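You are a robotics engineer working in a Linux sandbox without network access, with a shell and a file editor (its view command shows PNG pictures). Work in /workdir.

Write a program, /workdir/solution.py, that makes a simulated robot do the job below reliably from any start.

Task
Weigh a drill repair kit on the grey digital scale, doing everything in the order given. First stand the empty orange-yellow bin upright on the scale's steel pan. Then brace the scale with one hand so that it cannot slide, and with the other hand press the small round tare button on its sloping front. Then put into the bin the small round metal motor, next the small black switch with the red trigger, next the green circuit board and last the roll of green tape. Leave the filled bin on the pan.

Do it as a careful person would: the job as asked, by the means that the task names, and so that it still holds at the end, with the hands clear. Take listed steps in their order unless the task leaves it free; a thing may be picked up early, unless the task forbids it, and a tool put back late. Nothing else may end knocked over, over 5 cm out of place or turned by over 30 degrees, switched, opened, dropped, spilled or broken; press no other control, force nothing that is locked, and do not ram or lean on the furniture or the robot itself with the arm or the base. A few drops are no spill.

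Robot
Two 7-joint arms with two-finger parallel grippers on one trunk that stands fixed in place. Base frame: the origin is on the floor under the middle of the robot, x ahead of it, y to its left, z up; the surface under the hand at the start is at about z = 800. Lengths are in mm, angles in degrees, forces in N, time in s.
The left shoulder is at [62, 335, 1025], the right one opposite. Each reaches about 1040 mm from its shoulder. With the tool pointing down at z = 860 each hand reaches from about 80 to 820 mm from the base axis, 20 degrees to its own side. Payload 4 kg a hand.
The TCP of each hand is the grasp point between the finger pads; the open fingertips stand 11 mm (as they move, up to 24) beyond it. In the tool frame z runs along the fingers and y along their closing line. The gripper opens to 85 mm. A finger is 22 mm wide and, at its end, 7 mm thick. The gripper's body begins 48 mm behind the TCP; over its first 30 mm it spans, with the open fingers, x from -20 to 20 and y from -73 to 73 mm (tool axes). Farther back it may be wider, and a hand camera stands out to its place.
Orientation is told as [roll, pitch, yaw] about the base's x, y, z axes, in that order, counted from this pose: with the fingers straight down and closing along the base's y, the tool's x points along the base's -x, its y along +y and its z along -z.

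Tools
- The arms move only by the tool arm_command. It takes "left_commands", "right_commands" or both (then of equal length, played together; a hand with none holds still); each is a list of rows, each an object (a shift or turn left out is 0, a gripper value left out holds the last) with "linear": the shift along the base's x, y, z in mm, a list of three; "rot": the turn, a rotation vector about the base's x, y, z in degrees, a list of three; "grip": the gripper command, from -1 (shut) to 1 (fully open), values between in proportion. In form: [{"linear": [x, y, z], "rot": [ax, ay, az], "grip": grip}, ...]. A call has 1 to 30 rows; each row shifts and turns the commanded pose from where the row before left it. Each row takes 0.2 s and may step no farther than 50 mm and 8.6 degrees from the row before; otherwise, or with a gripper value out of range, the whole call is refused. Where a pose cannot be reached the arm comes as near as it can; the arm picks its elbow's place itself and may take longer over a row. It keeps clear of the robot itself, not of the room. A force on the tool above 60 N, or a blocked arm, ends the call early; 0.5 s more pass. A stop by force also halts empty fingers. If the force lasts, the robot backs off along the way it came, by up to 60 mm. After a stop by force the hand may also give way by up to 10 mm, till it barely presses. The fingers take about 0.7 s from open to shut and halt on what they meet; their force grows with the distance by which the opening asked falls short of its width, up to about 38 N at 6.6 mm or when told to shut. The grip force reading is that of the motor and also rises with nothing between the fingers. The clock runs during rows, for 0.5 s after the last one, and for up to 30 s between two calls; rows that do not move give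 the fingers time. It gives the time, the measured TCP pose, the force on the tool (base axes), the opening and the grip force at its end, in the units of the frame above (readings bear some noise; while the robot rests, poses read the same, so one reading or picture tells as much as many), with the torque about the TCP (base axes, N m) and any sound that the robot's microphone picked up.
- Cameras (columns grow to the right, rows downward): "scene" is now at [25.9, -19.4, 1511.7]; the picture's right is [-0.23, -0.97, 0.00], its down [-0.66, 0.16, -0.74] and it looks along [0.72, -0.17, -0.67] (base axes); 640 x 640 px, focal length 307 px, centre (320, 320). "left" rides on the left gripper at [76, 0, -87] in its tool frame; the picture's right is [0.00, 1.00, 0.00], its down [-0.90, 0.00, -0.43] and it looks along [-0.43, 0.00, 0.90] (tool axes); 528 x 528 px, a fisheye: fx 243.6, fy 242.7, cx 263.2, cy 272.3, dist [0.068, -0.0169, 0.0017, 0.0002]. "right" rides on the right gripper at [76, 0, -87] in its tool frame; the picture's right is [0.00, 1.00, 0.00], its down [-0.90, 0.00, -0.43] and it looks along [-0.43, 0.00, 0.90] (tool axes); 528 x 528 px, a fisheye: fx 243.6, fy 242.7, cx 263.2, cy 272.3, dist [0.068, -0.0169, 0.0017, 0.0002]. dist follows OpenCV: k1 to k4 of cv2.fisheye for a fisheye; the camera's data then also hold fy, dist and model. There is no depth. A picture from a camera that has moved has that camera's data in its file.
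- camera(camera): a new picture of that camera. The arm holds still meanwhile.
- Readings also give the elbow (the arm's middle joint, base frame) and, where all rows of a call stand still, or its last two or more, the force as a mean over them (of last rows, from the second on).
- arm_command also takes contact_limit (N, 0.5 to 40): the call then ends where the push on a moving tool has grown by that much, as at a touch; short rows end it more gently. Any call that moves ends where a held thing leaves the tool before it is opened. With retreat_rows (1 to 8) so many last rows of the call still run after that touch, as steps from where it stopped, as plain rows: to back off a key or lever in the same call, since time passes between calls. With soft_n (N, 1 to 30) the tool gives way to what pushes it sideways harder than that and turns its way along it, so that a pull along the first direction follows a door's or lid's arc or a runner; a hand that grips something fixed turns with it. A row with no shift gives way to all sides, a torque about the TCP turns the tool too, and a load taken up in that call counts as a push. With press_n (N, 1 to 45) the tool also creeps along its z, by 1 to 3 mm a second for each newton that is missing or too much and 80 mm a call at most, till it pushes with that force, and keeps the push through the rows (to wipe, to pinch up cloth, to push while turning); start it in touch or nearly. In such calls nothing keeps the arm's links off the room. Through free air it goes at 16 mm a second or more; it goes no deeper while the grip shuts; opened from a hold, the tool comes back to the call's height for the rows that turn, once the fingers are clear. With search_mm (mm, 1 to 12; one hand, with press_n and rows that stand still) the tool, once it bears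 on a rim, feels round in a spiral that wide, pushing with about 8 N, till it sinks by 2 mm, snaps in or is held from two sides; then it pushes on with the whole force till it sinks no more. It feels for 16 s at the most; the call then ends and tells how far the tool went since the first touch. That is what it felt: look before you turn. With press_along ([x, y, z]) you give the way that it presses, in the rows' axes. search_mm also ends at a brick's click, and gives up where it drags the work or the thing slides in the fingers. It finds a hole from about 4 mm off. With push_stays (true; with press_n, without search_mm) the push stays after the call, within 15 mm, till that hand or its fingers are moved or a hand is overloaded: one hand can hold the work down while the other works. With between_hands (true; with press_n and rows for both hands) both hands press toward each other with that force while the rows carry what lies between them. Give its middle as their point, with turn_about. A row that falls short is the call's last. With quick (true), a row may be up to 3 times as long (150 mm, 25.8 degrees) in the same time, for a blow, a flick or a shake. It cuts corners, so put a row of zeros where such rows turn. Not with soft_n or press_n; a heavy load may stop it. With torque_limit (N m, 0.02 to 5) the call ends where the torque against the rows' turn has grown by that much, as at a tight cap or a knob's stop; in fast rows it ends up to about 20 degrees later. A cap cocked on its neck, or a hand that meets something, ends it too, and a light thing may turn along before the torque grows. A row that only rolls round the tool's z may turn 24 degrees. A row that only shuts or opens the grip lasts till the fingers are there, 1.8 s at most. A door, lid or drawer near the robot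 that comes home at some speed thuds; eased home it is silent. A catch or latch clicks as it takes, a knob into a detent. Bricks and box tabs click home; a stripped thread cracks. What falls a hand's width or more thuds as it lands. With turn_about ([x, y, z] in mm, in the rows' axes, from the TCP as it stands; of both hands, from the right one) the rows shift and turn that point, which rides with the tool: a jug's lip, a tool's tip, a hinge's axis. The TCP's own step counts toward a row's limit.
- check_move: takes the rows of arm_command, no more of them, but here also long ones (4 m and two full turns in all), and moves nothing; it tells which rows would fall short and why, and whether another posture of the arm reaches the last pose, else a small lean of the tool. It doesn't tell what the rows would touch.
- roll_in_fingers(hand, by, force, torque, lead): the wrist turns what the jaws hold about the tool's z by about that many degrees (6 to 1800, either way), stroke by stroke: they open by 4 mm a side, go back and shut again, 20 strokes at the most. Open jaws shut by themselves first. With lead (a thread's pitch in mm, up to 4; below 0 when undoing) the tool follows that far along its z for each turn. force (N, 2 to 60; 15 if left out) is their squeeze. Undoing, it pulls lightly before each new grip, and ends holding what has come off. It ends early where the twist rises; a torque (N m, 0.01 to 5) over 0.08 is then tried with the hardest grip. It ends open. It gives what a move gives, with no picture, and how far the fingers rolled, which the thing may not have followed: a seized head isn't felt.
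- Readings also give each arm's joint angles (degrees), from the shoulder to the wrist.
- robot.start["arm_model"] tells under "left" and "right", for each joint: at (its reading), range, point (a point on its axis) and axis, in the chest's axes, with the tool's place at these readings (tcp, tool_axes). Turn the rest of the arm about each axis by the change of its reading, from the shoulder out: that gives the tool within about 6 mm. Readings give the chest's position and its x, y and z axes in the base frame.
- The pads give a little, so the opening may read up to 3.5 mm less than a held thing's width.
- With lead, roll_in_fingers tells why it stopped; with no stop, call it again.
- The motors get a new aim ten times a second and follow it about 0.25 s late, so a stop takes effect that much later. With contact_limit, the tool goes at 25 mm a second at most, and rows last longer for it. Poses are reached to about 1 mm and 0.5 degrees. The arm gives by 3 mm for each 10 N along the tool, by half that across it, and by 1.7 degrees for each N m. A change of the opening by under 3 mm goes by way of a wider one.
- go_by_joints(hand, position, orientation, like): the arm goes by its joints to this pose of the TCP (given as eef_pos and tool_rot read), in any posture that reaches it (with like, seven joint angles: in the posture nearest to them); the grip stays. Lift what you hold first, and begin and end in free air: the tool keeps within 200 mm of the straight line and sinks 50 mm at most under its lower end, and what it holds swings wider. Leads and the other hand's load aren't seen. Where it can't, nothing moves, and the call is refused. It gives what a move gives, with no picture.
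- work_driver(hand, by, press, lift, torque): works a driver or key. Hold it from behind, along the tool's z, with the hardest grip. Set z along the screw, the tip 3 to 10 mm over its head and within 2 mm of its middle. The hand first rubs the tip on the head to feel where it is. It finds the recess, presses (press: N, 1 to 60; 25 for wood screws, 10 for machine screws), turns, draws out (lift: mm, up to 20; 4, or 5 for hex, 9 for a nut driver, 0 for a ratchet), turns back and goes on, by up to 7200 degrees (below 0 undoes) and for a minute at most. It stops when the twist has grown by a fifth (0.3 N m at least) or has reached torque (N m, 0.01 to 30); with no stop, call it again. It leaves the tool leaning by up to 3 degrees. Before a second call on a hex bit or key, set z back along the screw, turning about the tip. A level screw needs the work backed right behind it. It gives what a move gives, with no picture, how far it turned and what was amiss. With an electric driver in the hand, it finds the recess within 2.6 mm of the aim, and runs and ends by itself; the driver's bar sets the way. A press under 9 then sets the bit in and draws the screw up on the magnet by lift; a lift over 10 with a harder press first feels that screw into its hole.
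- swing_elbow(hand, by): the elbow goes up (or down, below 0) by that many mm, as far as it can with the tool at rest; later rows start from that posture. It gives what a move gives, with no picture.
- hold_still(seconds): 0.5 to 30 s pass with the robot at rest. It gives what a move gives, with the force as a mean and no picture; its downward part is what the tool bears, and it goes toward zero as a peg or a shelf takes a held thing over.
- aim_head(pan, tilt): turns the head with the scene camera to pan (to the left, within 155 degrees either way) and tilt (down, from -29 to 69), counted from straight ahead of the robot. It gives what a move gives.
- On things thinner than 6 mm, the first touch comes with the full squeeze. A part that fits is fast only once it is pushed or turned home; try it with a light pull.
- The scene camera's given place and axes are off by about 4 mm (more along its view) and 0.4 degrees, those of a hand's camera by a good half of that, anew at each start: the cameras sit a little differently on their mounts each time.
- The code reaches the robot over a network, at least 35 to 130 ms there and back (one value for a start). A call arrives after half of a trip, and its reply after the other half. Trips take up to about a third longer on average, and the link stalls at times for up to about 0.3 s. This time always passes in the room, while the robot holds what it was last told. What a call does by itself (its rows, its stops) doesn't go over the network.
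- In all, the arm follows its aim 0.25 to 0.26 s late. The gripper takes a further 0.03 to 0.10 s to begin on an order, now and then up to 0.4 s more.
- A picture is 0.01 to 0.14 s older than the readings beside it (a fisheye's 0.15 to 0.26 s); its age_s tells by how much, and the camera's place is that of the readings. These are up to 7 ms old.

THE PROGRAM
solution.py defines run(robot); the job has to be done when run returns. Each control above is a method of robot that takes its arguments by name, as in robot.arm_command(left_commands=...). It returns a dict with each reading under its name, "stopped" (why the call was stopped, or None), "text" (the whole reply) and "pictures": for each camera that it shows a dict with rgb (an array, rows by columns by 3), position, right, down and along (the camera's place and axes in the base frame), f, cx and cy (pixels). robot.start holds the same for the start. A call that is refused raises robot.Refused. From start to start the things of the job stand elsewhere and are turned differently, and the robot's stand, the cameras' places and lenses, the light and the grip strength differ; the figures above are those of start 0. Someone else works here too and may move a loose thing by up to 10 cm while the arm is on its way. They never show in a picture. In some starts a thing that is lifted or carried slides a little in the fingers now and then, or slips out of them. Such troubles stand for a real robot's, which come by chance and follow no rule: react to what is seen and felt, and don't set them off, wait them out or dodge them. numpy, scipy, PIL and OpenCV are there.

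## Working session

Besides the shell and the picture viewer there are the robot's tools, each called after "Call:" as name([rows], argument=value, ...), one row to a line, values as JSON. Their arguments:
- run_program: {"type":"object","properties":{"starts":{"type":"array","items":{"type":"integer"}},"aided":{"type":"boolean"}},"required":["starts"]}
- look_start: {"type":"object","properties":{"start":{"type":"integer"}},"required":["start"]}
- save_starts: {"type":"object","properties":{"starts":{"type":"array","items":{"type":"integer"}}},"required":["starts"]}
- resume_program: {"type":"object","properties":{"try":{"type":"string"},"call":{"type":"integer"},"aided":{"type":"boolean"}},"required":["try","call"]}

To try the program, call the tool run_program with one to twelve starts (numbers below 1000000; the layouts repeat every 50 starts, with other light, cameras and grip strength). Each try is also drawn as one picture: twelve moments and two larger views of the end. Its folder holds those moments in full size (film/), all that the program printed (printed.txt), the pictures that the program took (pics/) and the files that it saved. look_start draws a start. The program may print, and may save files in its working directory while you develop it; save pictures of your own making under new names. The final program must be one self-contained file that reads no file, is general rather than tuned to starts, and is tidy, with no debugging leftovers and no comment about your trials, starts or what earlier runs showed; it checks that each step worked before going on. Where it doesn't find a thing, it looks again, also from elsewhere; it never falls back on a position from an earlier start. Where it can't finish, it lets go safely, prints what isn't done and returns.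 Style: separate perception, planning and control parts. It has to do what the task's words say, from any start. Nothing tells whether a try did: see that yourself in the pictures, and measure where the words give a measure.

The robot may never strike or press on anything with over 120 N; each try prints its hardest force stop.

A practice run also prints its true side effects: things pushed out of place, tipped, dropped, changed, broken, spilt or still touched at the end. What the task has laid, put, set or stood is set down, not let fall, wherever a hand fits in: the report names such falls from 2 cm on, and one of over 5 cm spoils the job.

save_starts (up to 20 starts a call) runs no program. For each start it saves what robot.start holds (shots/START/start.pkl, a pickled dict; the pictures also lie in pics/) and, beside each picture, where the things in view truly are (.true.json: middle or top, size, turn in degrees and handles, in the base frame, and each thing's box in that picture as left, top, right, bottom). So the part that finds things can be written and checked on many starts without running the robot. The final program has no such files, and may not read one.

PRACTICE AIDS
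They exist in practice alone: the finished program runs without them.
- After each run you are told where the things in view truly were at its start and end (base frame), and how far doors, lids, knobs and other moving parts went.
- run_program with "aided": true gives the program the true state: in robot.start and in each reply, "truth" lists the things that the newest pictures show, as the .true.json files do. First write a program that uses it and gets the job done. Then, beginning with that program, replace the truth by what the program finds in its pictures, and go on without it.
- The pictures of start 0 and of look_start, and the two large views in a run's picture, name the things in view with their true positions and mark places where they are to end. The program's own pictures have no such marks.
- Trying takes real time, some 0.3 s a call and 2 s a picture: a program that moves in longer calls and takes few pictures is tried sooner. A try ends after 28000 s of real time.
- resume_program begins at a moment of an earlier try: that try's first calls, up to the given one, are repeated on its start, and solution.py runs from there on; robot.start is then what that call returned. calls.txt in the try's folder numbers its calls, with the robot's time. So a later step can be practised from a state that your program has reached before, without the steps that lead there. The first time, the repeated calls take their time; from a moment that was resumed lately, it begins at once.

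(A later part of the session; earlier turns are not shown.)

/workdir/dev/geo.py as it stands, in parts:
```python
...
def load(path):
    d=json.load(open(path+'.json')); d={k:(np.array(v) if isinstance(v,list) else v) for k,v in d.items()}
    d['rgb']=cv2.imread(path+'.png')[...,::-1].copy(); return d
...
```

View /workdir/dev/m0.png

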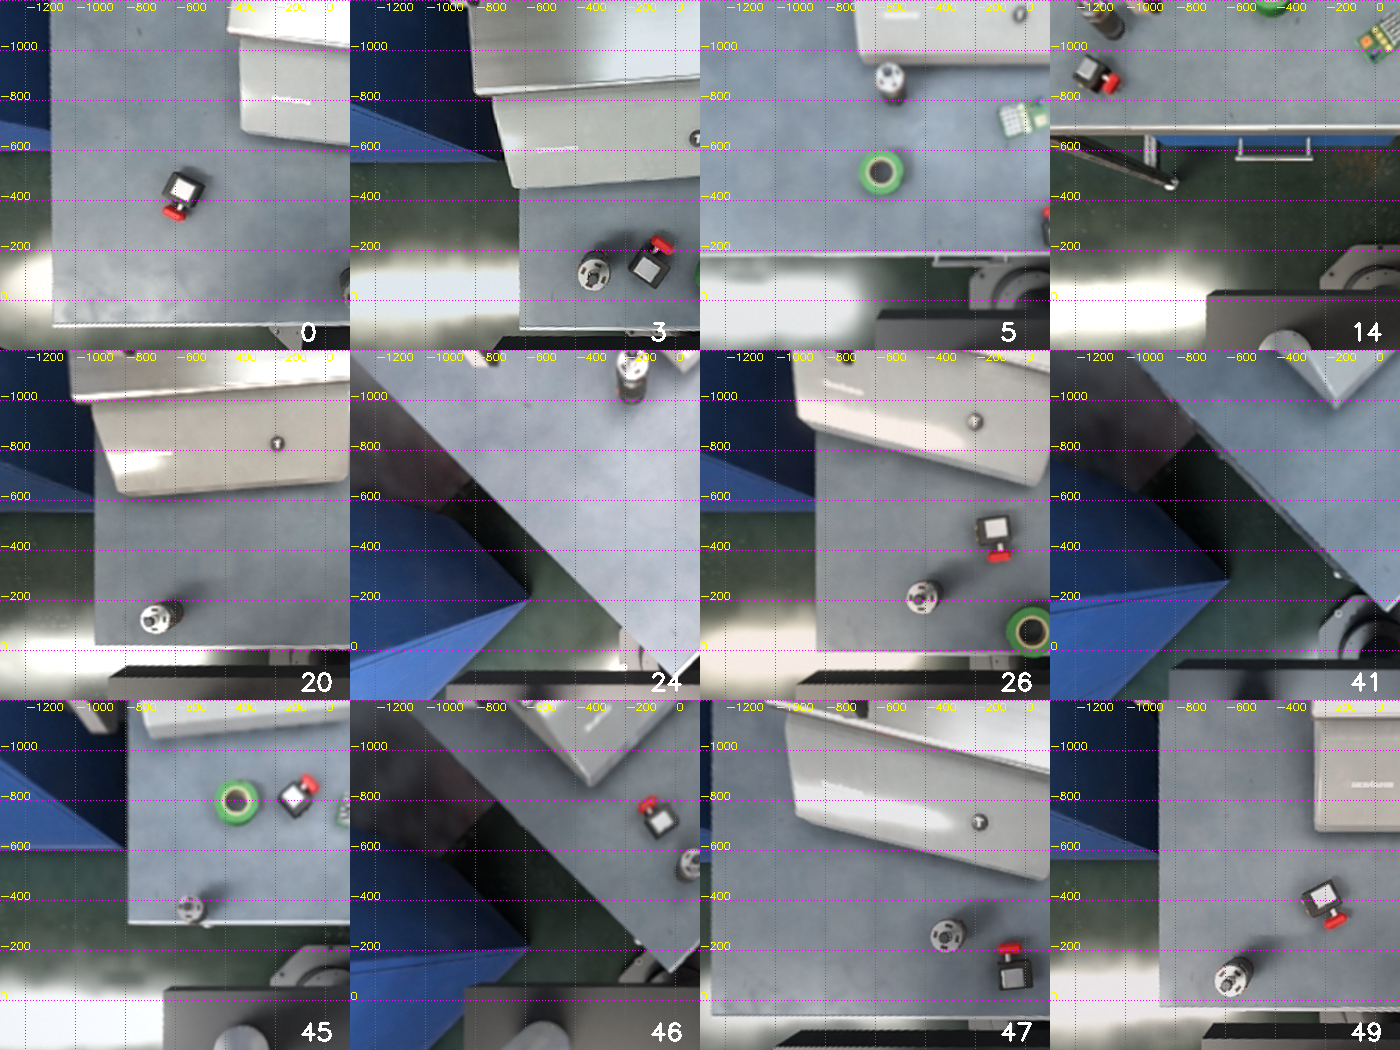

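```bash
cd /workdir/dev; cat > p0_head.py <<'E'
"""Weighs a drill repair kit: bin on the pan, tare with the scale braced, four parts into the bin.

Lengths are in mm, angles in degrees, forces in N; places are in the robot's base frame.
The file has five parts: models of the things, perception, planning, control and the job.
"""
import itertools
from collections import namedtuple

import cv2
import numpy as np
from scipy.optimize import minimize
from scipy.spatial.transform import Rotation

# =====================================================================================
# Models: geometry of the things and of the robot
# =====================================================================================

TABLE = 800.0
UP = np.array([0.0, 0.0, 1.0])
HANDS = ("left", "right")
SIDE = {"left": 1.0, "right": -1.0}


def wrap(angle):
    return (angle + 180.0) % 360.0 - 180.0


def unit(vector):
    return vector / (np.linalg.norm(vector, axis=-1, keepdims=True) + 1e-9)


def level(heading):
    """Horizontal unit vector(s) with that heading."""
    angle = np.radians(heading)
    return np.stack([np.cos(angle), np.sin(angle), np.zeros_like(angle)], axis=-1)


def turned(points, yaw):
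    """Points turned about the vertical."""
    points = np.asarray(points, float)
    return (points[..., :1] * level(yaw) + points[..., 1:2] * level(np.add(yaw, 90.0))
            + points[..., 2:] * UP)


def tool_axes(heading, tilt):
    """Tool axes (as columns): the camera's side faces `heading` and the fingers lean that way by `tilt`."""
    heading, tilt = np.broadcast_arrays(np.asarray(heading, float), np.radians(tilt))
    ahead, cos, sin = level(heading), np.cos(tilt)[..., None], np.sin(tilt)[..., None]
    x, z = ahead * cos + UP * sin, ahead * sin - UP * cos
    return np.stack([x, np.cross(z, x), z], axis=-1)


ToolPose = namedtuple("ToolPose", "at heading tilt")


class Block(namedtuple("Block", "x y half_x half_y low high top side form", defaults=("", "", "box"))):
    """A piece of a thing, with the materials of its top and sides: a box, an upright drum or a lying roller."""

    def rings(self):
        """The two end outlines whose hull is the block."""
        if self.form == "box":
            across = np.array([[1.0, 1.0], [-1.0, 1.0], [-1.0, -1.0], [1.0, -1.0]])
        else:
            across = level(np.arange(0.0, 360.0, 15.0))[:, :2]
        one = np.ones(len(across))
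        if self.form == "roller":
            middle, radius = (self.low + self.high) / 2, (self.high - self.low) / 2
            return [np.column_stack([one * (self.x + end * self.half_x), self.y + across[:, 0] * self.half_y,
                                     middle + across[:, 1] * radius]) for end in (-1, 1)]
        flat = across * [self.half_x, self.half_y] + [self.x, self.y]
        return [np.column_stack([flat, one * z]) for z in (self.low, self.high)]


# Where the fingers take a thing: the point between the pads, the heading of the hand (None: any),
# the width there and how high the fingertips stay above the surface under the thing.
Grip = namedtuple("Grip", "x y z heading width tips")

# One way in which a thing can rest: what it looks like, the room it takes and where to grip it.
Shape = namedtuple("Shape", "name looks bulk grips")


class Thing:
    """A shape resting on a level surface, with its own origin at `at` and turned by `yaw`."""

    def __init__(self, shape, at, yaw, score=0.0):
        self.shape, self.at, self.yaw, self.score = shape, np.array(at, float), float(wrap(yaw)), score

    def to_base(self, points):
        return self.at + turned(points, self.yaw)

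    def to_own(self, points):
        return turned(np.asarray(points, float) - self.at, -self.yaw)

    def prisms(self, blocks=None):
        """Blocks as rows of x, y, yaw, half sizes, corner radius, bottom and top in the base frame."""
        return np.array([[*self.to_base([b.x, b.y, 0.0])[:2], self.yaw, b.half_x, b.half_y,
                          b.half_x if b.form == "drum" else 0.0, self.at[2] + b.low, self.at[2] + b.high]
                         for b in (self.shape.bulk if blocks is None else blocks)])


BIN_HALF, BIN_HEIGHT, BIN_WALL = np.array([100.0, 70.0]), 50.0, 3.0
BIN = Shape("bin", [Block(0, 0, *BIN_HALF, 0, BIN_HEIGHT, "orange", "orange")],
            [Block(0, 0, *BIN_HALF, 0, BIN_HEIGHT)],
            [Grip(along, side * 68.5, 38, 0, BIN_WALL, 22) for side in (-1, 1) for along in (0, -30, 30, -60, 60)]
            + [Grip(side * 98.5, along, 38, 90, BIN_WALL, 22) for side in (-1, 1) for along in (0, -18, 18, -36, 36)])
BIN_WALLS = ([Block(side * (BIN_HALF[0] + 30 - BIN_WALL), 0, 30, 130, 0, BIN_HEIGHT) for side in (-1, 1)]
             + [Block(0, side * (BIN_HALF[1] + 30 - BIN_WALL), 160, 30, 0, BIN_HEIGHT) for side in (-1, 1)])

MOTOR = Shape("motor",
              [Block(0, 0, 19, 19, 0, 57, "metal", "metal", "drum"), Block(0, 0, 6, 6, 64, 77, "dark", "metal", "drum")],
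              [Block(0, 0, 19, 19, 0, 70, form="drum")], [Grip(0, 0, 42, None, 38, 28)])
SWITCH = Shape("switch",
               [Block(32, -2, 6.5, 14, 2, 16, "red", "red"), Block(0, 1, 17, 20, 0, 18, "dark", "dark"),
                Block(-1.5, -1.5, 11, 12.5, 18, 18, "light", "light")],
               [Block(11, 1, 28, 22, 0, 18)], [Grip(0, 1, 11, 0, 41, 3)])
BOARD = Shape("board",
              [Block(0, 0, 35, 23, 0, 2, "green", "green"), Block(0, 0, 4.5, 20, 2, 4, "gold", "gold"),
               Block(22, -11, 8, 7, 2, 4, "gold", "gold"), Block(-21, 0, 13, 20, 2, 18, "fins", "fins")],
              [Block(0, 0, 35, 23, 0, 18)], [Grip(-20, 0, 12, 0, 40, 6)])
TAPE = Shape("tape",
             [Block(0, 0, 31, 31, 0, 19, "green", "green", "drum"), Block(0, 0, 21, 21, 19, 19, "gold", "gold", "drum"),
              Block(0, 0, 17.5, 17.5, 19, 19, "hole", "hole", "drum")],
             [Block(0, 0, 31, 31, 0, 19, form="drum")], [Grip(0, 0, 12, None, 62, 3)])
PARTS = {"motor": [MOTOR], "switch": [SWITCH], "board": [BOARD], "tape": [TAPE]}

# The scale's own frame lies on the table under the pan's middle; x points to its back, y to its left.
PAN_HALF, PAN_HEIGHT = np.array([114.0, 158.0]), 105.0
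SLOPE = 31.0
BUTTON, BUTTON_RADIUS = np.array([-165.0, -60.0, 66.0]), 9.0
BUTTON_AXIS = np.array([np.sin(np.radians(SLOPE)), 0.0, -np.cos(np.radians(SLOPE))])
DIGITS = np.array([120.0, 0.0, 381.0])
PAN = Block(0, 0, *PAN_HALF, 0, PAN_HEIGHT)
SCALE = Shape("scale", [], [PAN, Block(0, 0, 160, 150, 0, 76), Block(0, 0, 140, 150, 0, 88),
                            Block(-20, 0, 160, 150, 0, 64), Block(-20, 0, 180, 150, 0, 52)], [])
MAST = [Block(137, 0, 14, 14, 0, 330), Block(140, 0, 24, 88, 320, 420)]


def slope_point(x, y):
    """The point of the scale's sloping front above (x, y), in the scale's frame."""
    return np.array([x, y, 40.0 + (x + 200.0) * np.tan(np.radians(SLOPE))])


UPPER_ARM, FOREARM, HAND_LENGTH, FULL_OPENING = 420.8, 314.3, 309.5, 85.0


def shoulder(hand):
    return np.array([62.0, 332.0 * SIDE[hand], 1025.0])


def tip_reach(opening):
    """How far the fingertips stand beyond the TCP."""
    return np.sqrt(57.15 ** 2 - (opening / 2 - 4.9) ** 2) - 32.5


def hand_balls(opening):
    """The hand up to the wrist as balls in the tool frame: rows of x, y, z and radius."""
    tip, pad = tip_reach(opening), opening / 2
    knuckle_y, knuckle_z = np.interp(opening, [0, 50, 85], [55, 62, 62]), np.interp(opening, [0, 85], [-60, -86])
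    rods = [((0, 0, -120), (0, 0, -200), 39, 4), ((0, 0, -225), (0, 0, -HAND_LENGTH), 47, 3),
            ((0, -22, -68), (0, 22, -68), 20, 3), ((0, -22, -90), (0, 22, -90), 21, 3),
            ((58, 0, -112), (82, 0, -99), 22, 2), ((68, -30, -154), (68, 30, -154), 18, 4)]
    for s, f in itertools.product((-1, 1), (-1, 1)):
        rods += [((s * 8, f * (pad + 3.5), tip - 3), (s * 8, f * (pad + 3.5), tip - 36), 3.5, 6),
                 ((s * 4, f * (pad + 6.5), tip - 11), (s * 4, f * (pad + 6.5), tip - 40), 6, 4),
                 ((s * 6, f * (pad + 24), tip - 48), (s * 6, f * knuckle_y, knuckle_z), 7.5, 7),
                 ((s * 12.5, f * (pad + 8), tip - 50), (s * 12.5, f * 13, -77), 7, 5)]
    return np.vstack([np.column_stack([np.linspace(a, b, count), np.full(count, radius)])
                      for a, b, radius, count in rods])


E
cat > p2_plan.py <<'E'
# =====================================================================================
# Planning: reach, clearance, grips, places and paths
# =====================================================================================

BARRED = 1e4
TILTS = (0, 10, 20, 27, 34, 41, 48, -10, -20)
HOVER = 75.0
RELEASE_PLAY = 10.0

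# A way to hold a thing: the grip, the hand's heading in the thing's frame, its tilt and the opening to arrive with.
Hold = namedtuple("Hold", "hand grip turn tilt opening cost")


def home(hand):
    """Where a hand waits: out of the scene camera's view of the bench and looking down on it."""
    return ToolPose(np.array([330.0, 370.0 * SIDE[hand], 1200.0]), -15.0 * SIDE[hand], 15.0)


def other(hand):
    return HANDS[1 - HANDS.index(hand)]


def raised(pose, by):
    return pose._replace(at=pose.at + by * UP)


def above(value, limit):
    return np.maximum(value - limit, 0.0)


def posture(hand, pose):
    """Joint angles with the elbow up, and the places of elbow and wrist."""
    axes = tool_axes(pose.heading, pose.tilt)
    wrist = pose.at - HAND_LENGTH * axes[..., 2]
    arm = wrist - shoulder(hand)
    span = np.clip(np.linalg.norm(arm, axis=-1, keepdims=True), UPPER_ARM - FOREARM + 1, UPPER_ARM + FOREARM - 0.1)
    hinge = unit(np.cross(UP, arm))
    along = (UPPER_ARM ** 2 - FOREARM ** 2 + span ** 2) / (2 * span)
    upper = unit(arm) * along + np.cross(unit(arm), hinge) * np.sqrt(UPPER_ARM ** 2 - along ** 2)
    fore, fingers = unit(arm - upper), axes[..., 2]
    bend = unit(np.cross(fore, fingers))

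    def angle(start, end, about):
        return np.degrees(np.arctan2(np.sum(np.cross(start, end) * about, -1), np.sum(start * end, -1)))

    side = SIDE[hand]
    joints = [-side * np.degrees(np.arctan2(arm[..., 1], arm[..., 0])), angle(UP, unit(upper), hinge),
              0.0 * span[..., 0], angle(unit(upper), fore, hinge), side * angle(hinge, bend, fore),
              angle(fore, fingers, bend), side * angle(bend, -axes[..., 1], fingers)]
    return np.stack(joints, axis=-1), shoulder(hand) + upper, wrist


def strain(hand, pose):
    """How awkward a pose is for an arm; BARRED where it is out of reach or swings out beside the bench."""
    joints, _, wrist = posture(hand, pose)
    span = np.linalg.norm(wrist - shoulder(hand), axis=-1)
    twist, bend, roll = np.abs(joints[..., 4]), joints[..., 5], np.abs(joints[..., 6])
    outward = SIDE[hand] * wrist[..., 1] - np.maximum(SIDE[hand] * pose.at[..., 1], 335.0)
    cost = ((above(span, 700) / 18) ** 2 + (above(300, span) / 30) ** 2 + (above(twist, 50) / 30) ** 2
            + (above(30, bend) / 12) ** 2 + (above(bend, 100) / 8) ** 2 + (above(roll, 90) / 45) ** 2
            + (above(outward, 40) / 40) ** 2 + (above(np.abs(joints[..., 0]), 40) / 15) ** 2)
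    barred = (span > 731) | (span < 256) | (twist > 125) | (bend > 113) | (roll > 166) | (outward > 110)
    return cost + BARRED * barred


def strain_with_hover(hand, pose):
    return np.maximum(strain(hand, pose), strain(hand, raised(pose, HOVER)))


def placed(balls, pose):
    """Balls of the tool frame in the base frame, for one pose or an array of them."""
    axes = tool_axes(pose.heading, pose.tilt)
    centres = np.asarray(pose.at)[..., None, :] + balls[:, :3] @ np.swapaxes(axes, -1, -2)
    return np.concatenate([centres, np.broadcast_to(balls[:, 3:], centres.shape[:-1] + (1,))], axis=-1)


def beside(balls, prism):
    """Horizontal distance from the balls' centres to a prism's outline, below 0 inside it."""
    x, y, yaw, half_x, half_y, radius = (prism[..., i, None] for i in range(6))
    dx, dy, cos, sin = balls[..., 0] - x, balls[..., 1] - y, np.cos(np.radians(yaw)), np.sin(np.radians(yaw))
    u, v = np.abs(dx * cos + dy * sin) - half_x + radius, np.abs(dy * cos - dx * sin) - half_y + radius
    return np.hypot(np.maximum(u, 0), np.maximum(v, 0)) + np.minimum(np.maximum(u, v), 0) - radius


def gap(balls, prism):
    """Least distance between a set of balls and a prism, which is taken to reach down to the floor."""
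    flat, over = beside(balls, prism), balls[..., 2] - prism[..., 7, None]
    distance = np.hypot(np.maximum(flat, 0), np.maximum(over, 0)) + np.minimum(np.maximum(flat, over), 0)
    return np.min(distance - balls[..., 3], axis=-1)


def least_gap(balls, prisms):
    return np.min([gap(balls, prism) for prism in prisms], axis=0)


def crowding(clearance):
    """Cost of passing something with so little room."""
    return (above(12.0, clearance) / 4) ** 2 + 10 * above(1.0, clearance)


def outline(shape):
    """The foot of a shape as balls without radius, in its own frame."""
    ring = shape.bulk[0].rings()[0] if shape.bulk[0].form == "drum" else None
    if ring is None:
        corners = shape.bulk[0].rings()[0]
        ring = np.vstack([np.linspace(a, b, 6, endpoint=False) for a, b in zip(corners, np.roll(corners, 1, 0))])
    return np.column_stack([ring, np.zeros(len(ring))])


def grip_pose(grip, turn, tilt, at, yaw):
    """The tool's pose that holds a thing standing at `at`, turned by `yaw`."""
    lean = np.radians(tilt)
    tip_height = grip.tips + 11.0 * abs(np.sin(lean))
    ahead = (grip.z - tip_height) * np.tan(lean) - tip_reach(grip.width) * np.sin(lean)
    own = [grip.x, grip.y, tip_height + tip_reach(grip.width) * np.cos(lean)] + ahead * level(turn)
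    return ToolPose(at + turned(own, yaw), np.add(yaw, turn), tilt)


def holding(hold, thing):
    return grip_pose(hold.grip, hold.turn, hold.tilt, thing.at, thing.yaw)


def load_balls(hold, shape):
    """The foot of a held thing as balls in the tool frame."""
    pose, foot = grip_pose(hold.grip, hold.turn, hold.tilt, np.zeros(3), 0.0), outline(shape)
    return np.column_stack([(foot[:, :3] - pose.at) @ tool_axes(pose.heading, pose.tilt), foot[:, 3]])


def back_of_bench(scale, things):
    """Prisms for what stands tall: the scale's mast, and whatever lies behind the things and beside the scale."""
    depth = max([20.0] + [scale.to_own(thing.to_base(outline(thing.shape)[:, :3]))[:, 0].max() + 25
                          for thing in things if thing.at[2] < TABLE + 20])
    return scale.prisms(MAST + [Block(depth + 200, -730, 200, 500, 0, 320), Block(400, 0, 200, 900, 0, 900)])


def possible_holds(thing, obstacles):
    """For each hand, tilt and grip, the cheapest way to pick a thing up; round things need no certain turn."""
    holds = []
    for grip, hand, tilt in itertools.product(thing.shape.grips, HANDS, TILTS):
        turns = np.arange(0.0, 360.0, 15.0) if grip.heading is None else np.array([0.0, 180.0]) + grip.heading
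        poses = [grip_pose(grip, turn, tilt, thing.at, thing.yaw) for turn in turns]
        pose = ToolPose(np.array([p.at for p in poses]), turns + thing.yaw, tilt)
        base = strain_with_hover(hand, pose) + (abs(tilt) / 22) ** 2 + (tilt < 0)
        if base.min() >= BARRED:
            continue
        openings = [min(grip.width + play, FULL_OPENING) for play in (24.0, 13.0)]
        costs = np.array([base + 1.5 * i + crowding(least_gap(placed(hand_balls(opening), pose), obstacles))
                          for i, opening in enumerate(openings)])
        for i in [costs.min(0).argmin()] if grip.heading is None else range(len(turns)):
            holds.append(Hold(hand, grip, turns[i], tilt, openings[costs[:, i].argmin()], costs[:, i].min()))
    return [hold for hold in holds if hold.cost < BARRED]


def pan_places(scale):
    """Places for the bin wholly on the pan, each with the cost of filling it there."""
    yaws = np.concatenate([np.arange(-25.0, 26.0, 5.0) + 90, [-4.0, 0.0, 4.0]])
    x, y, yaw = (a.ravel() for a in np.meshgrid([0.0, -12.0, -24.0], [-24.0, -12.0, 0.0, 12.0, 24.0], yaws))
    middle = np.column_stack([x, y, np.full(len(x), PAN_HEIGHT)])
    corners = middle[:, None] + turned(BIN.bulk[0].rings()[0], yaw[:, None])
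    margin = (PAN_HALF - np.abs(corners[..., :2])).min(axis=(1, 2))
    at, yaw = scale.to_base(middle), yaw + scale.yaw
    filling = np.min([strain_with_hover(hand, ToolPose(at + 30 * UP + 15 * level(yaw + way), yaw + way, tilt))
                      + (tilt / 15) ** 2 for hand in HANDS for way in (-90, 90) for tilt in range(0, 50, 4)], axis=0)
    cost = filling + (np.hypot(x, y) / 25) ** 2 + (above(20.0, margin) / 6) ** 2
    keep = margin > 6
    return np.tile(at[keep], (2, 1)), np.concatenate([yaw[keep], yaw[keep] + 180]), np.tile(cost[keep], 2)


def plan_bin(holds, scale):
    """The hold and the place on the pan that suit each other best, or None."""
    at, yaw, place_cost = pan_places(scale)
    best, best_cost = None, BARRED
    for hold in holds:
        off_middle = abs(hold.grip.x if hold.grip.heading == 0 else hold.grip.y)
        pose = grip_pose(hold.grip, hold.turn, hold.tilt, at, yaw)
        cost = hold.cost + (off_middle / 25) ** 2 + place_cost + strain_with_hover(hold.hand, pose)
        if cost.min() < best_cost:
            cost = cost + crowding(least_gap(placed(hand_balls(30.0), pose), scale.prisms(MAST)) - 10)
            i = cost.argmin()
            if cost[i] < best_cost:
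                best, best_cost = (hold, Thing(BIN, at[i], yaw[i])), cost[i]
    return best


class Spots:
    """The ways to set one part down in the bin, with the room that the part and the hand then take."""

    PER_PLACE = 4

    def __init__(self, shape, holds, bin_, obstacles):
        x, y = np.meshgrid(np.arange(-78.0, 79.0, 6.0), np.arange(-48.0, 49.0, 6.0))
        grid = bin_.to_base(np.column_stack([x.ravel(), y.ravel(), np.full(x.size, BIN_WALL)]))
        centre = [shape.bulk[0].x, shape.bulk[0].y, 0.0]
        ways, costs = [], []
        cheapest = min(hold.cost for hold in holds)
        for hold in (hold for hold in holds if hold.cost < cheapest + 25):
            balls = np.vstack([hand_balls(hold.grip.width + RELEASE_PLAY), load_balls(hold, shape)])
            for heading in bin_.yaw + np.arange(0.0, 360.0, 22.5):
                yaw = heading - hold.turn
                at = grid - turned(centre, yaw)
                pose = grip_pose(hold.grip, hold.turn, hold.tilt, at, yaw)
                cost = hold.cost + strain_with_hover(hold.hand, pose)
                near = cost < BARRED
                if near.any():
                    room = placed(balls, pose._replace(at=pose.at[near])).astype(np.float32)
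                    cost[near] += crowding(least_gap(room, obstacles.astype(np.float32)))
                    ways.append((hold, balls, at, yaw))
                    costs.append(cost)
        self.choices, self.cost, room = [], [], []
        if ways:
            costs = np.array(costs)
            for place, ranking in enumerate(np.argsort(costs, axis=0)[:self.PER_PLACE].T):
                for way in ranking[costs[ranking, place] < min(costs.min() + 30, BARRED)]:
                    hold, balls, at, yaw = ways[way]
                    self.choices.append((hold, Thing(shape, at[place], yaw)))
                    self.cost.append(costs[way, place])
                    room.append(placed(balls, holding(*self.choices[-1])))
        self.cost, self.room = np.array(self.cost), np.array(room, np.float32)
        self.bodies = np.array([thing.prisms()[0] for _, thing in self.choices], np.float32)


def plan_packing(spots, bin_):
    """One choice for each part, in their order, so that each hand clears the parts laid before."""
    known = {}

    def clash(part, rival, choice):
        if (part, rival, choice) not in known:
            clearance = (gap(spots[part].room, spots[rival].bodies[choice]) if rival < part
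                         else gap(spots[rival].room[choice], spots[part].bodies))
            known[part, rival, choice] = crowding(clearance)
        return known[part, rival, choice]

    corners = bin_.to_base(BIN.bulk[0].rings()[0] * 0.6)[:, :2]
    parts, best, best_cost = range(len(spots)), None, np.inf
    for seeds in itertools.permutations(corners, len(spots)):
        chosen = [int(np.argmin(s.cost + np.linalg.norm(s.bodies[:, :2] - seed, axis=1))) for s, seed in zip(spots, seeds)]
        for _, part in itertools.product(range(5), parts):
            chosen[part] = int(np.argmin(spots[part].cost + sum(clash(part, r, chosen[r]) for r in parts if r != part)))
        cost = sum(spots[p].cost[chosen[p]] + sum(clash(p, r, chosen[r])[chosen[p]] for r in range(p)) for p in parts)
        if cost < best_cost:
            best, best_cost = chosen, cost
    return [s.choices[i] for s, i in zip(spots, best)], best_cost


def touch_pose(point, direction, heading, tilt):
    """The pose in which the shut fingertips, coming along `direction`, meet a surface at `point`."""
    axes = tool_axes(heading, tilt)
    lean = direction @ axes
    corner = np.clip(lean[:2] / 0.35, -1, 1) * [9.0, 5.5]
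    depth = np.abs(lean[:2]) @ ([11.0, 7.0] - np.abs(corner))
    return ToolPose(point - axes @ [*corner, tip_reach(0.0)] - depth * direction, heading, tilt)


def arm_balls(hand, pose):
    """The shut hand and the forearm as balls in the base frame."""
    _, elbow, wrist = posture(hand, pose)
    forearm = np.column_stack([np.linspace(wrist, elbow, 6), np.full(6, 50.0)])
    return np.vstack([placed(hand_balls(0.0), pose), forearm])


def plan_tare(scale, obstacles):
    """The bracing hand with its pose on the housing, and the other hand's pose on the button; or None."""
    axis = turned(BUTTON_AXIS, scale.yaw)

    def options(hand, points, wanted, weight):
        found = []
        for point, turn, tilt in itertools.product(points, range(-60, 61, 10), range(0, 64, 7)):
            pose = touch_pose(scale.to_base(point), axis, scale.yaw + turn, tilt)
            fingers = tool_axes(pose.heading, tilt)[:, 2]
            if fingers @ axis > np.cos(np.radians(42)):
                cost = (strain_with_hover(hand, pose) + weight * (1 - fingers @ wanted)
                        + crowding(least_gap(placed(hand_balls(0.0), pose), obstacles) - 6))
                found.append((cost, pose))
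        return [option for option in sorted(found, key=lambda option: option[0])[:30] if option[0] < BARRED]

    best, best_cost = None, BARRED
    for hand in HANDS:
        rests = [slope_point(-172.0, y) for y in ((75.0, 110.0) if hand == "left" else (-125.0,))]
        presses = [(cost, pose, arm_balls(other(hand), pose)) for cost, pose in options(other(hand), [BUTTON], axis, 40)]
        for brace_cost, brace in options(hand, rests, -UP, 8):
            balls = arm_balls(hand, brace)[:, None]
            for press_cost, press, others in presses:
                if brace_cost + press_cost < best_cost:
                    apart = np.linalg.norm(balls[..., :3] - others[:, :3], axis=-1) - balls[..., 3] - others[:, 3]
                    cost = brace_cost + press_cost + (above(70.0, apart.min()) / 12) ** 2
                    if cost < best_cost:
                        best, best_cost = (hand, brace, press), cost
    return best


def plan_path(hand, start, goal, balls, low, tall):
    """Poses from start to goal: the wrist swings about the shoulder, over what is low and short of what is tall."""
    ends = []
    for pose in (start, goal):
        arm = posture(hand, pose)[2] - shoulder(hand)
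        swing = np.degrees(np.arctan2(arm[1], arm[0]))
        ends.append([swing, np.hypot(*arm[:2]), wrap(pose.heading - swing), pose.tilt, pose.at[2]])
    share = np.linspace(0.0, 1.0, 41)
    swing, radius, turn, tilt, height = (np.array(ends[0]) + share[:, None] * np.subtract(ends[1], ends[0])).T
    paths = []
    for pull_in in (0.0, 60.0, 120.0, 200.0):
        reach = radius - np.minimum(pull_in * np.sin(np.pi * share), above(radius, 260.0))
        at = shoulder(hand) + reach[:, None] * level(swing) + HAND_LENGTH * tool_axes(swing + turn, tilt)[..., 2]
        at[:, 2] = height
        room = placed(balls, ToolPose(at, swing + turn, tilt))
        floor = np.full(room.shape[:2], TABLE)
        for prism in low:
            floor = np.where(beside(room, prism) - room[..., 3] < 22, np.maximum(floor, prism[7]), floor)
        needed = height + (floor + 16 - room[..., 2] + room[..., 3]).max(axis=1)
        travelled = np.concatenate([[0.0], np.cumsum(np.linalg.norm(np.diff(at[:, :2], axis=0), axis=1))])
        needed = (needed - 1.2 * above(np.abs(travelled[:, None] - travelled), 12.0)).max(axis=1)
        needed = np.maximum(needed, height)
        at[:, 2] = np.minimum(np.maximum.accumulate(needed), np.maximum.accumulate(needed[::-1])[::-1])
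        clearance = least_gap(placed(balls, ToolPose(at, swing + turn, tilt)), tall)
        paths.append((min(clearance.min(), 25.0, clearance[0] - 3, clearance[-1] - 3), -pull_in, at))
    at = max(paths, key=lambda path: path[:2])[2]
    return [ToolPose(*pose) for pose in zip(at, swing + turn, tilt)] + [goal]


E
cat > tplan.py <<'E'
import json,sys,time
exec(open('p0_head.py').read()); exec(open('p2_plan.py').read())
NAMES={'drill motor':MOTOR,'trigger switch':SWITCH,'controller board':BOARD,'insulating tape':TAPE,'parts bin':BIN}
def truth(s):
    T={}
    for c in ['scene','left','right']:
        for t in json.load(open(f'/workdir/shots/{s}/pics/000_{c}.true.json'))['things']: T.setdefault(t['name'],t)
    th={sh.name:Thing(sh,[*T[n]['centre'][:2],800],T[n]['yaw']) for n,sh in NAMES.items()}
    p=T['counting scale pan']; return Thing(SCALE,[*p['top'][:2],800],p['yaw']+90),th
if __name__=='__main__':
  for s in [int(a) for a in sys.argv[1:]] or range(50):
    scale,th=truth(s); t0=time.time()
    def obst(but): return np.vstack([scale.prisms(),back_of_bench(scale,th.values())]+[t.prisms() for n,t in th.items() if n not in but])
    r=plan_bin(possible_holds(th['bin'],obst(['bin'])),scale)
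    if r is None: print(s,'NO BIN'); continue
    hold,b=r; t1=time.time()
    o=f"{s:2d} bin {hold.hand[0]} t{hold.tilt} g{hold.grip.x:.0f},{hold.grip.y:.0f} c{hold.cost:.1f}+{strain_with_hover(hold.hand,holding(hold,b)):.1f} at{np.round(scale.to_own(b.at)[:2])} {wrap(b.yaw-scale.yaw):.0f}"
    th['bin']=b
    r=plan_tare(scale,np.vstack([scale.prisms([PAN]),b.prisms()])); t2=time.time()
    o+=' NO TARE' if r is None else f" | brace {r[0][0]} {wrap(r[1].heading-scale.yaw):.0f},{r[1].tilt} press {wrap(r[2].heading-scale.yaw):.0f},{r[2].tilt}"
    order=list(PARTS); walls=np.vstack([b.prisms(BIN_WALLS),scale.prisms(MAST)])
    H=[possible_holds(th[n],obst(order[:i+1])) for i,n in enumerate(order)]; t3=time.time()
    sp=[Spots(th[n].shape,h,b,walls) for n,h in zip(order,H)]; t4=time.time()
    if min(len(x.cost) for x in sp)==0: print(o,'NO SPOT',[len(x.cost) for x in sp]); continue
    ch,c=plan_packing(sp,b); o+=f' | c{c:.0f}'
    for i,(h,t) in enumerate(ch):
        balls=placed(np.vstack([hand_balls(h.grip.width+RELEASE_PLAY),load_balls(h,t.shape)]),holding(h,t))
        g=least_gap(balls,np.vstack([walls]+[x.prisms() for _,x in ch[:i]]))
        o+=f" {h.hand[0]}{h.tilt}:c{h.cost:.0f}:g{g:.0f}"
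    print(o,f'| {t1-t0:.1f} {t2-t1:.1f} {t3-t2:.1f} {t4-t3:.1f} {time.time()-t4:.1f}',flush=True)
E
timeout 550 python3 tplan.py 0 1 3 8 14 24 34 41
```

```text
 0 bin r t10 g98,0 c0.4+0.0 at[-12.  -0.] -85 | brace l 50,0 press 0,28 | c17 r20:c1:g12 r0:c1:g3 l20:c3:g13 l27:c2:g6 | 4.1 3.5 0.9 14.9 3.0
 1 bin l t34 g-98,0 c7.7+0.0 at[-24.  12.] -90 | brace l 40,7 press 10,28 | c34 l41:c4:g14 l27:c4:g2 l34:c5:g8 l48:c5:g5 | 4.0 3.4 0.7 8.1 1.0
 3 bin l t0 g98,0 c1.8+0.0 at[0. 0.] 95 | brace l 40,0 press 10,21 | c13 l0:c0:g13 l0:c0:g14 l0:c0:g1 l0:c0:g3 | 4.8 3.8 0.9 21.2 3.3
 8 bin l t41 g98,0 c4.8+0.0 at[-24.   0.] 90 | brace l -50,14 press 10,35 NO SPOT [1127, 0, 461, 316]
14 bin l t34 g-98,-18 c2.5+0.0 at[-24.   0.] -90 | brace l 30,7 press 30,56 | c28 l41:c4:g18 l27:c3:g13 l34:c4:g1 l41:c4:g7 | 3.2 2.7 0.4 4.0 1.0
24 bin r t48 g0,68 c4.9+0.0 at[ 0. 12.] 0 | brace l 30,0 press 10,28 | c22 l27:c2:g14 l20:c2:g3 l34:c3:g8 l48:c5:g5 | 0.8 2.0 0.5 8.3 1.4
34 bin r t10 g-98,0 c0.2+0.1 at[-12.   0.] 95 | brace l 50,0 press 0,28 | c19 l20:c1:g12 l-20:c2:g10 l27:c2:g1 r34:c3:g9 | 3.4 2.8 0.8 11.9 2.7
41 bin r t41 g-98,-36 c252.2+0.5 at[-12.  12.] -95 | brace l 40,0 press 0,28 | c16 l20:c1:g14 l-10:c1:g3 l20:c1:g11 l34:c2:g6 | 1.3 2.7 0.7 12.1 2.6
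```

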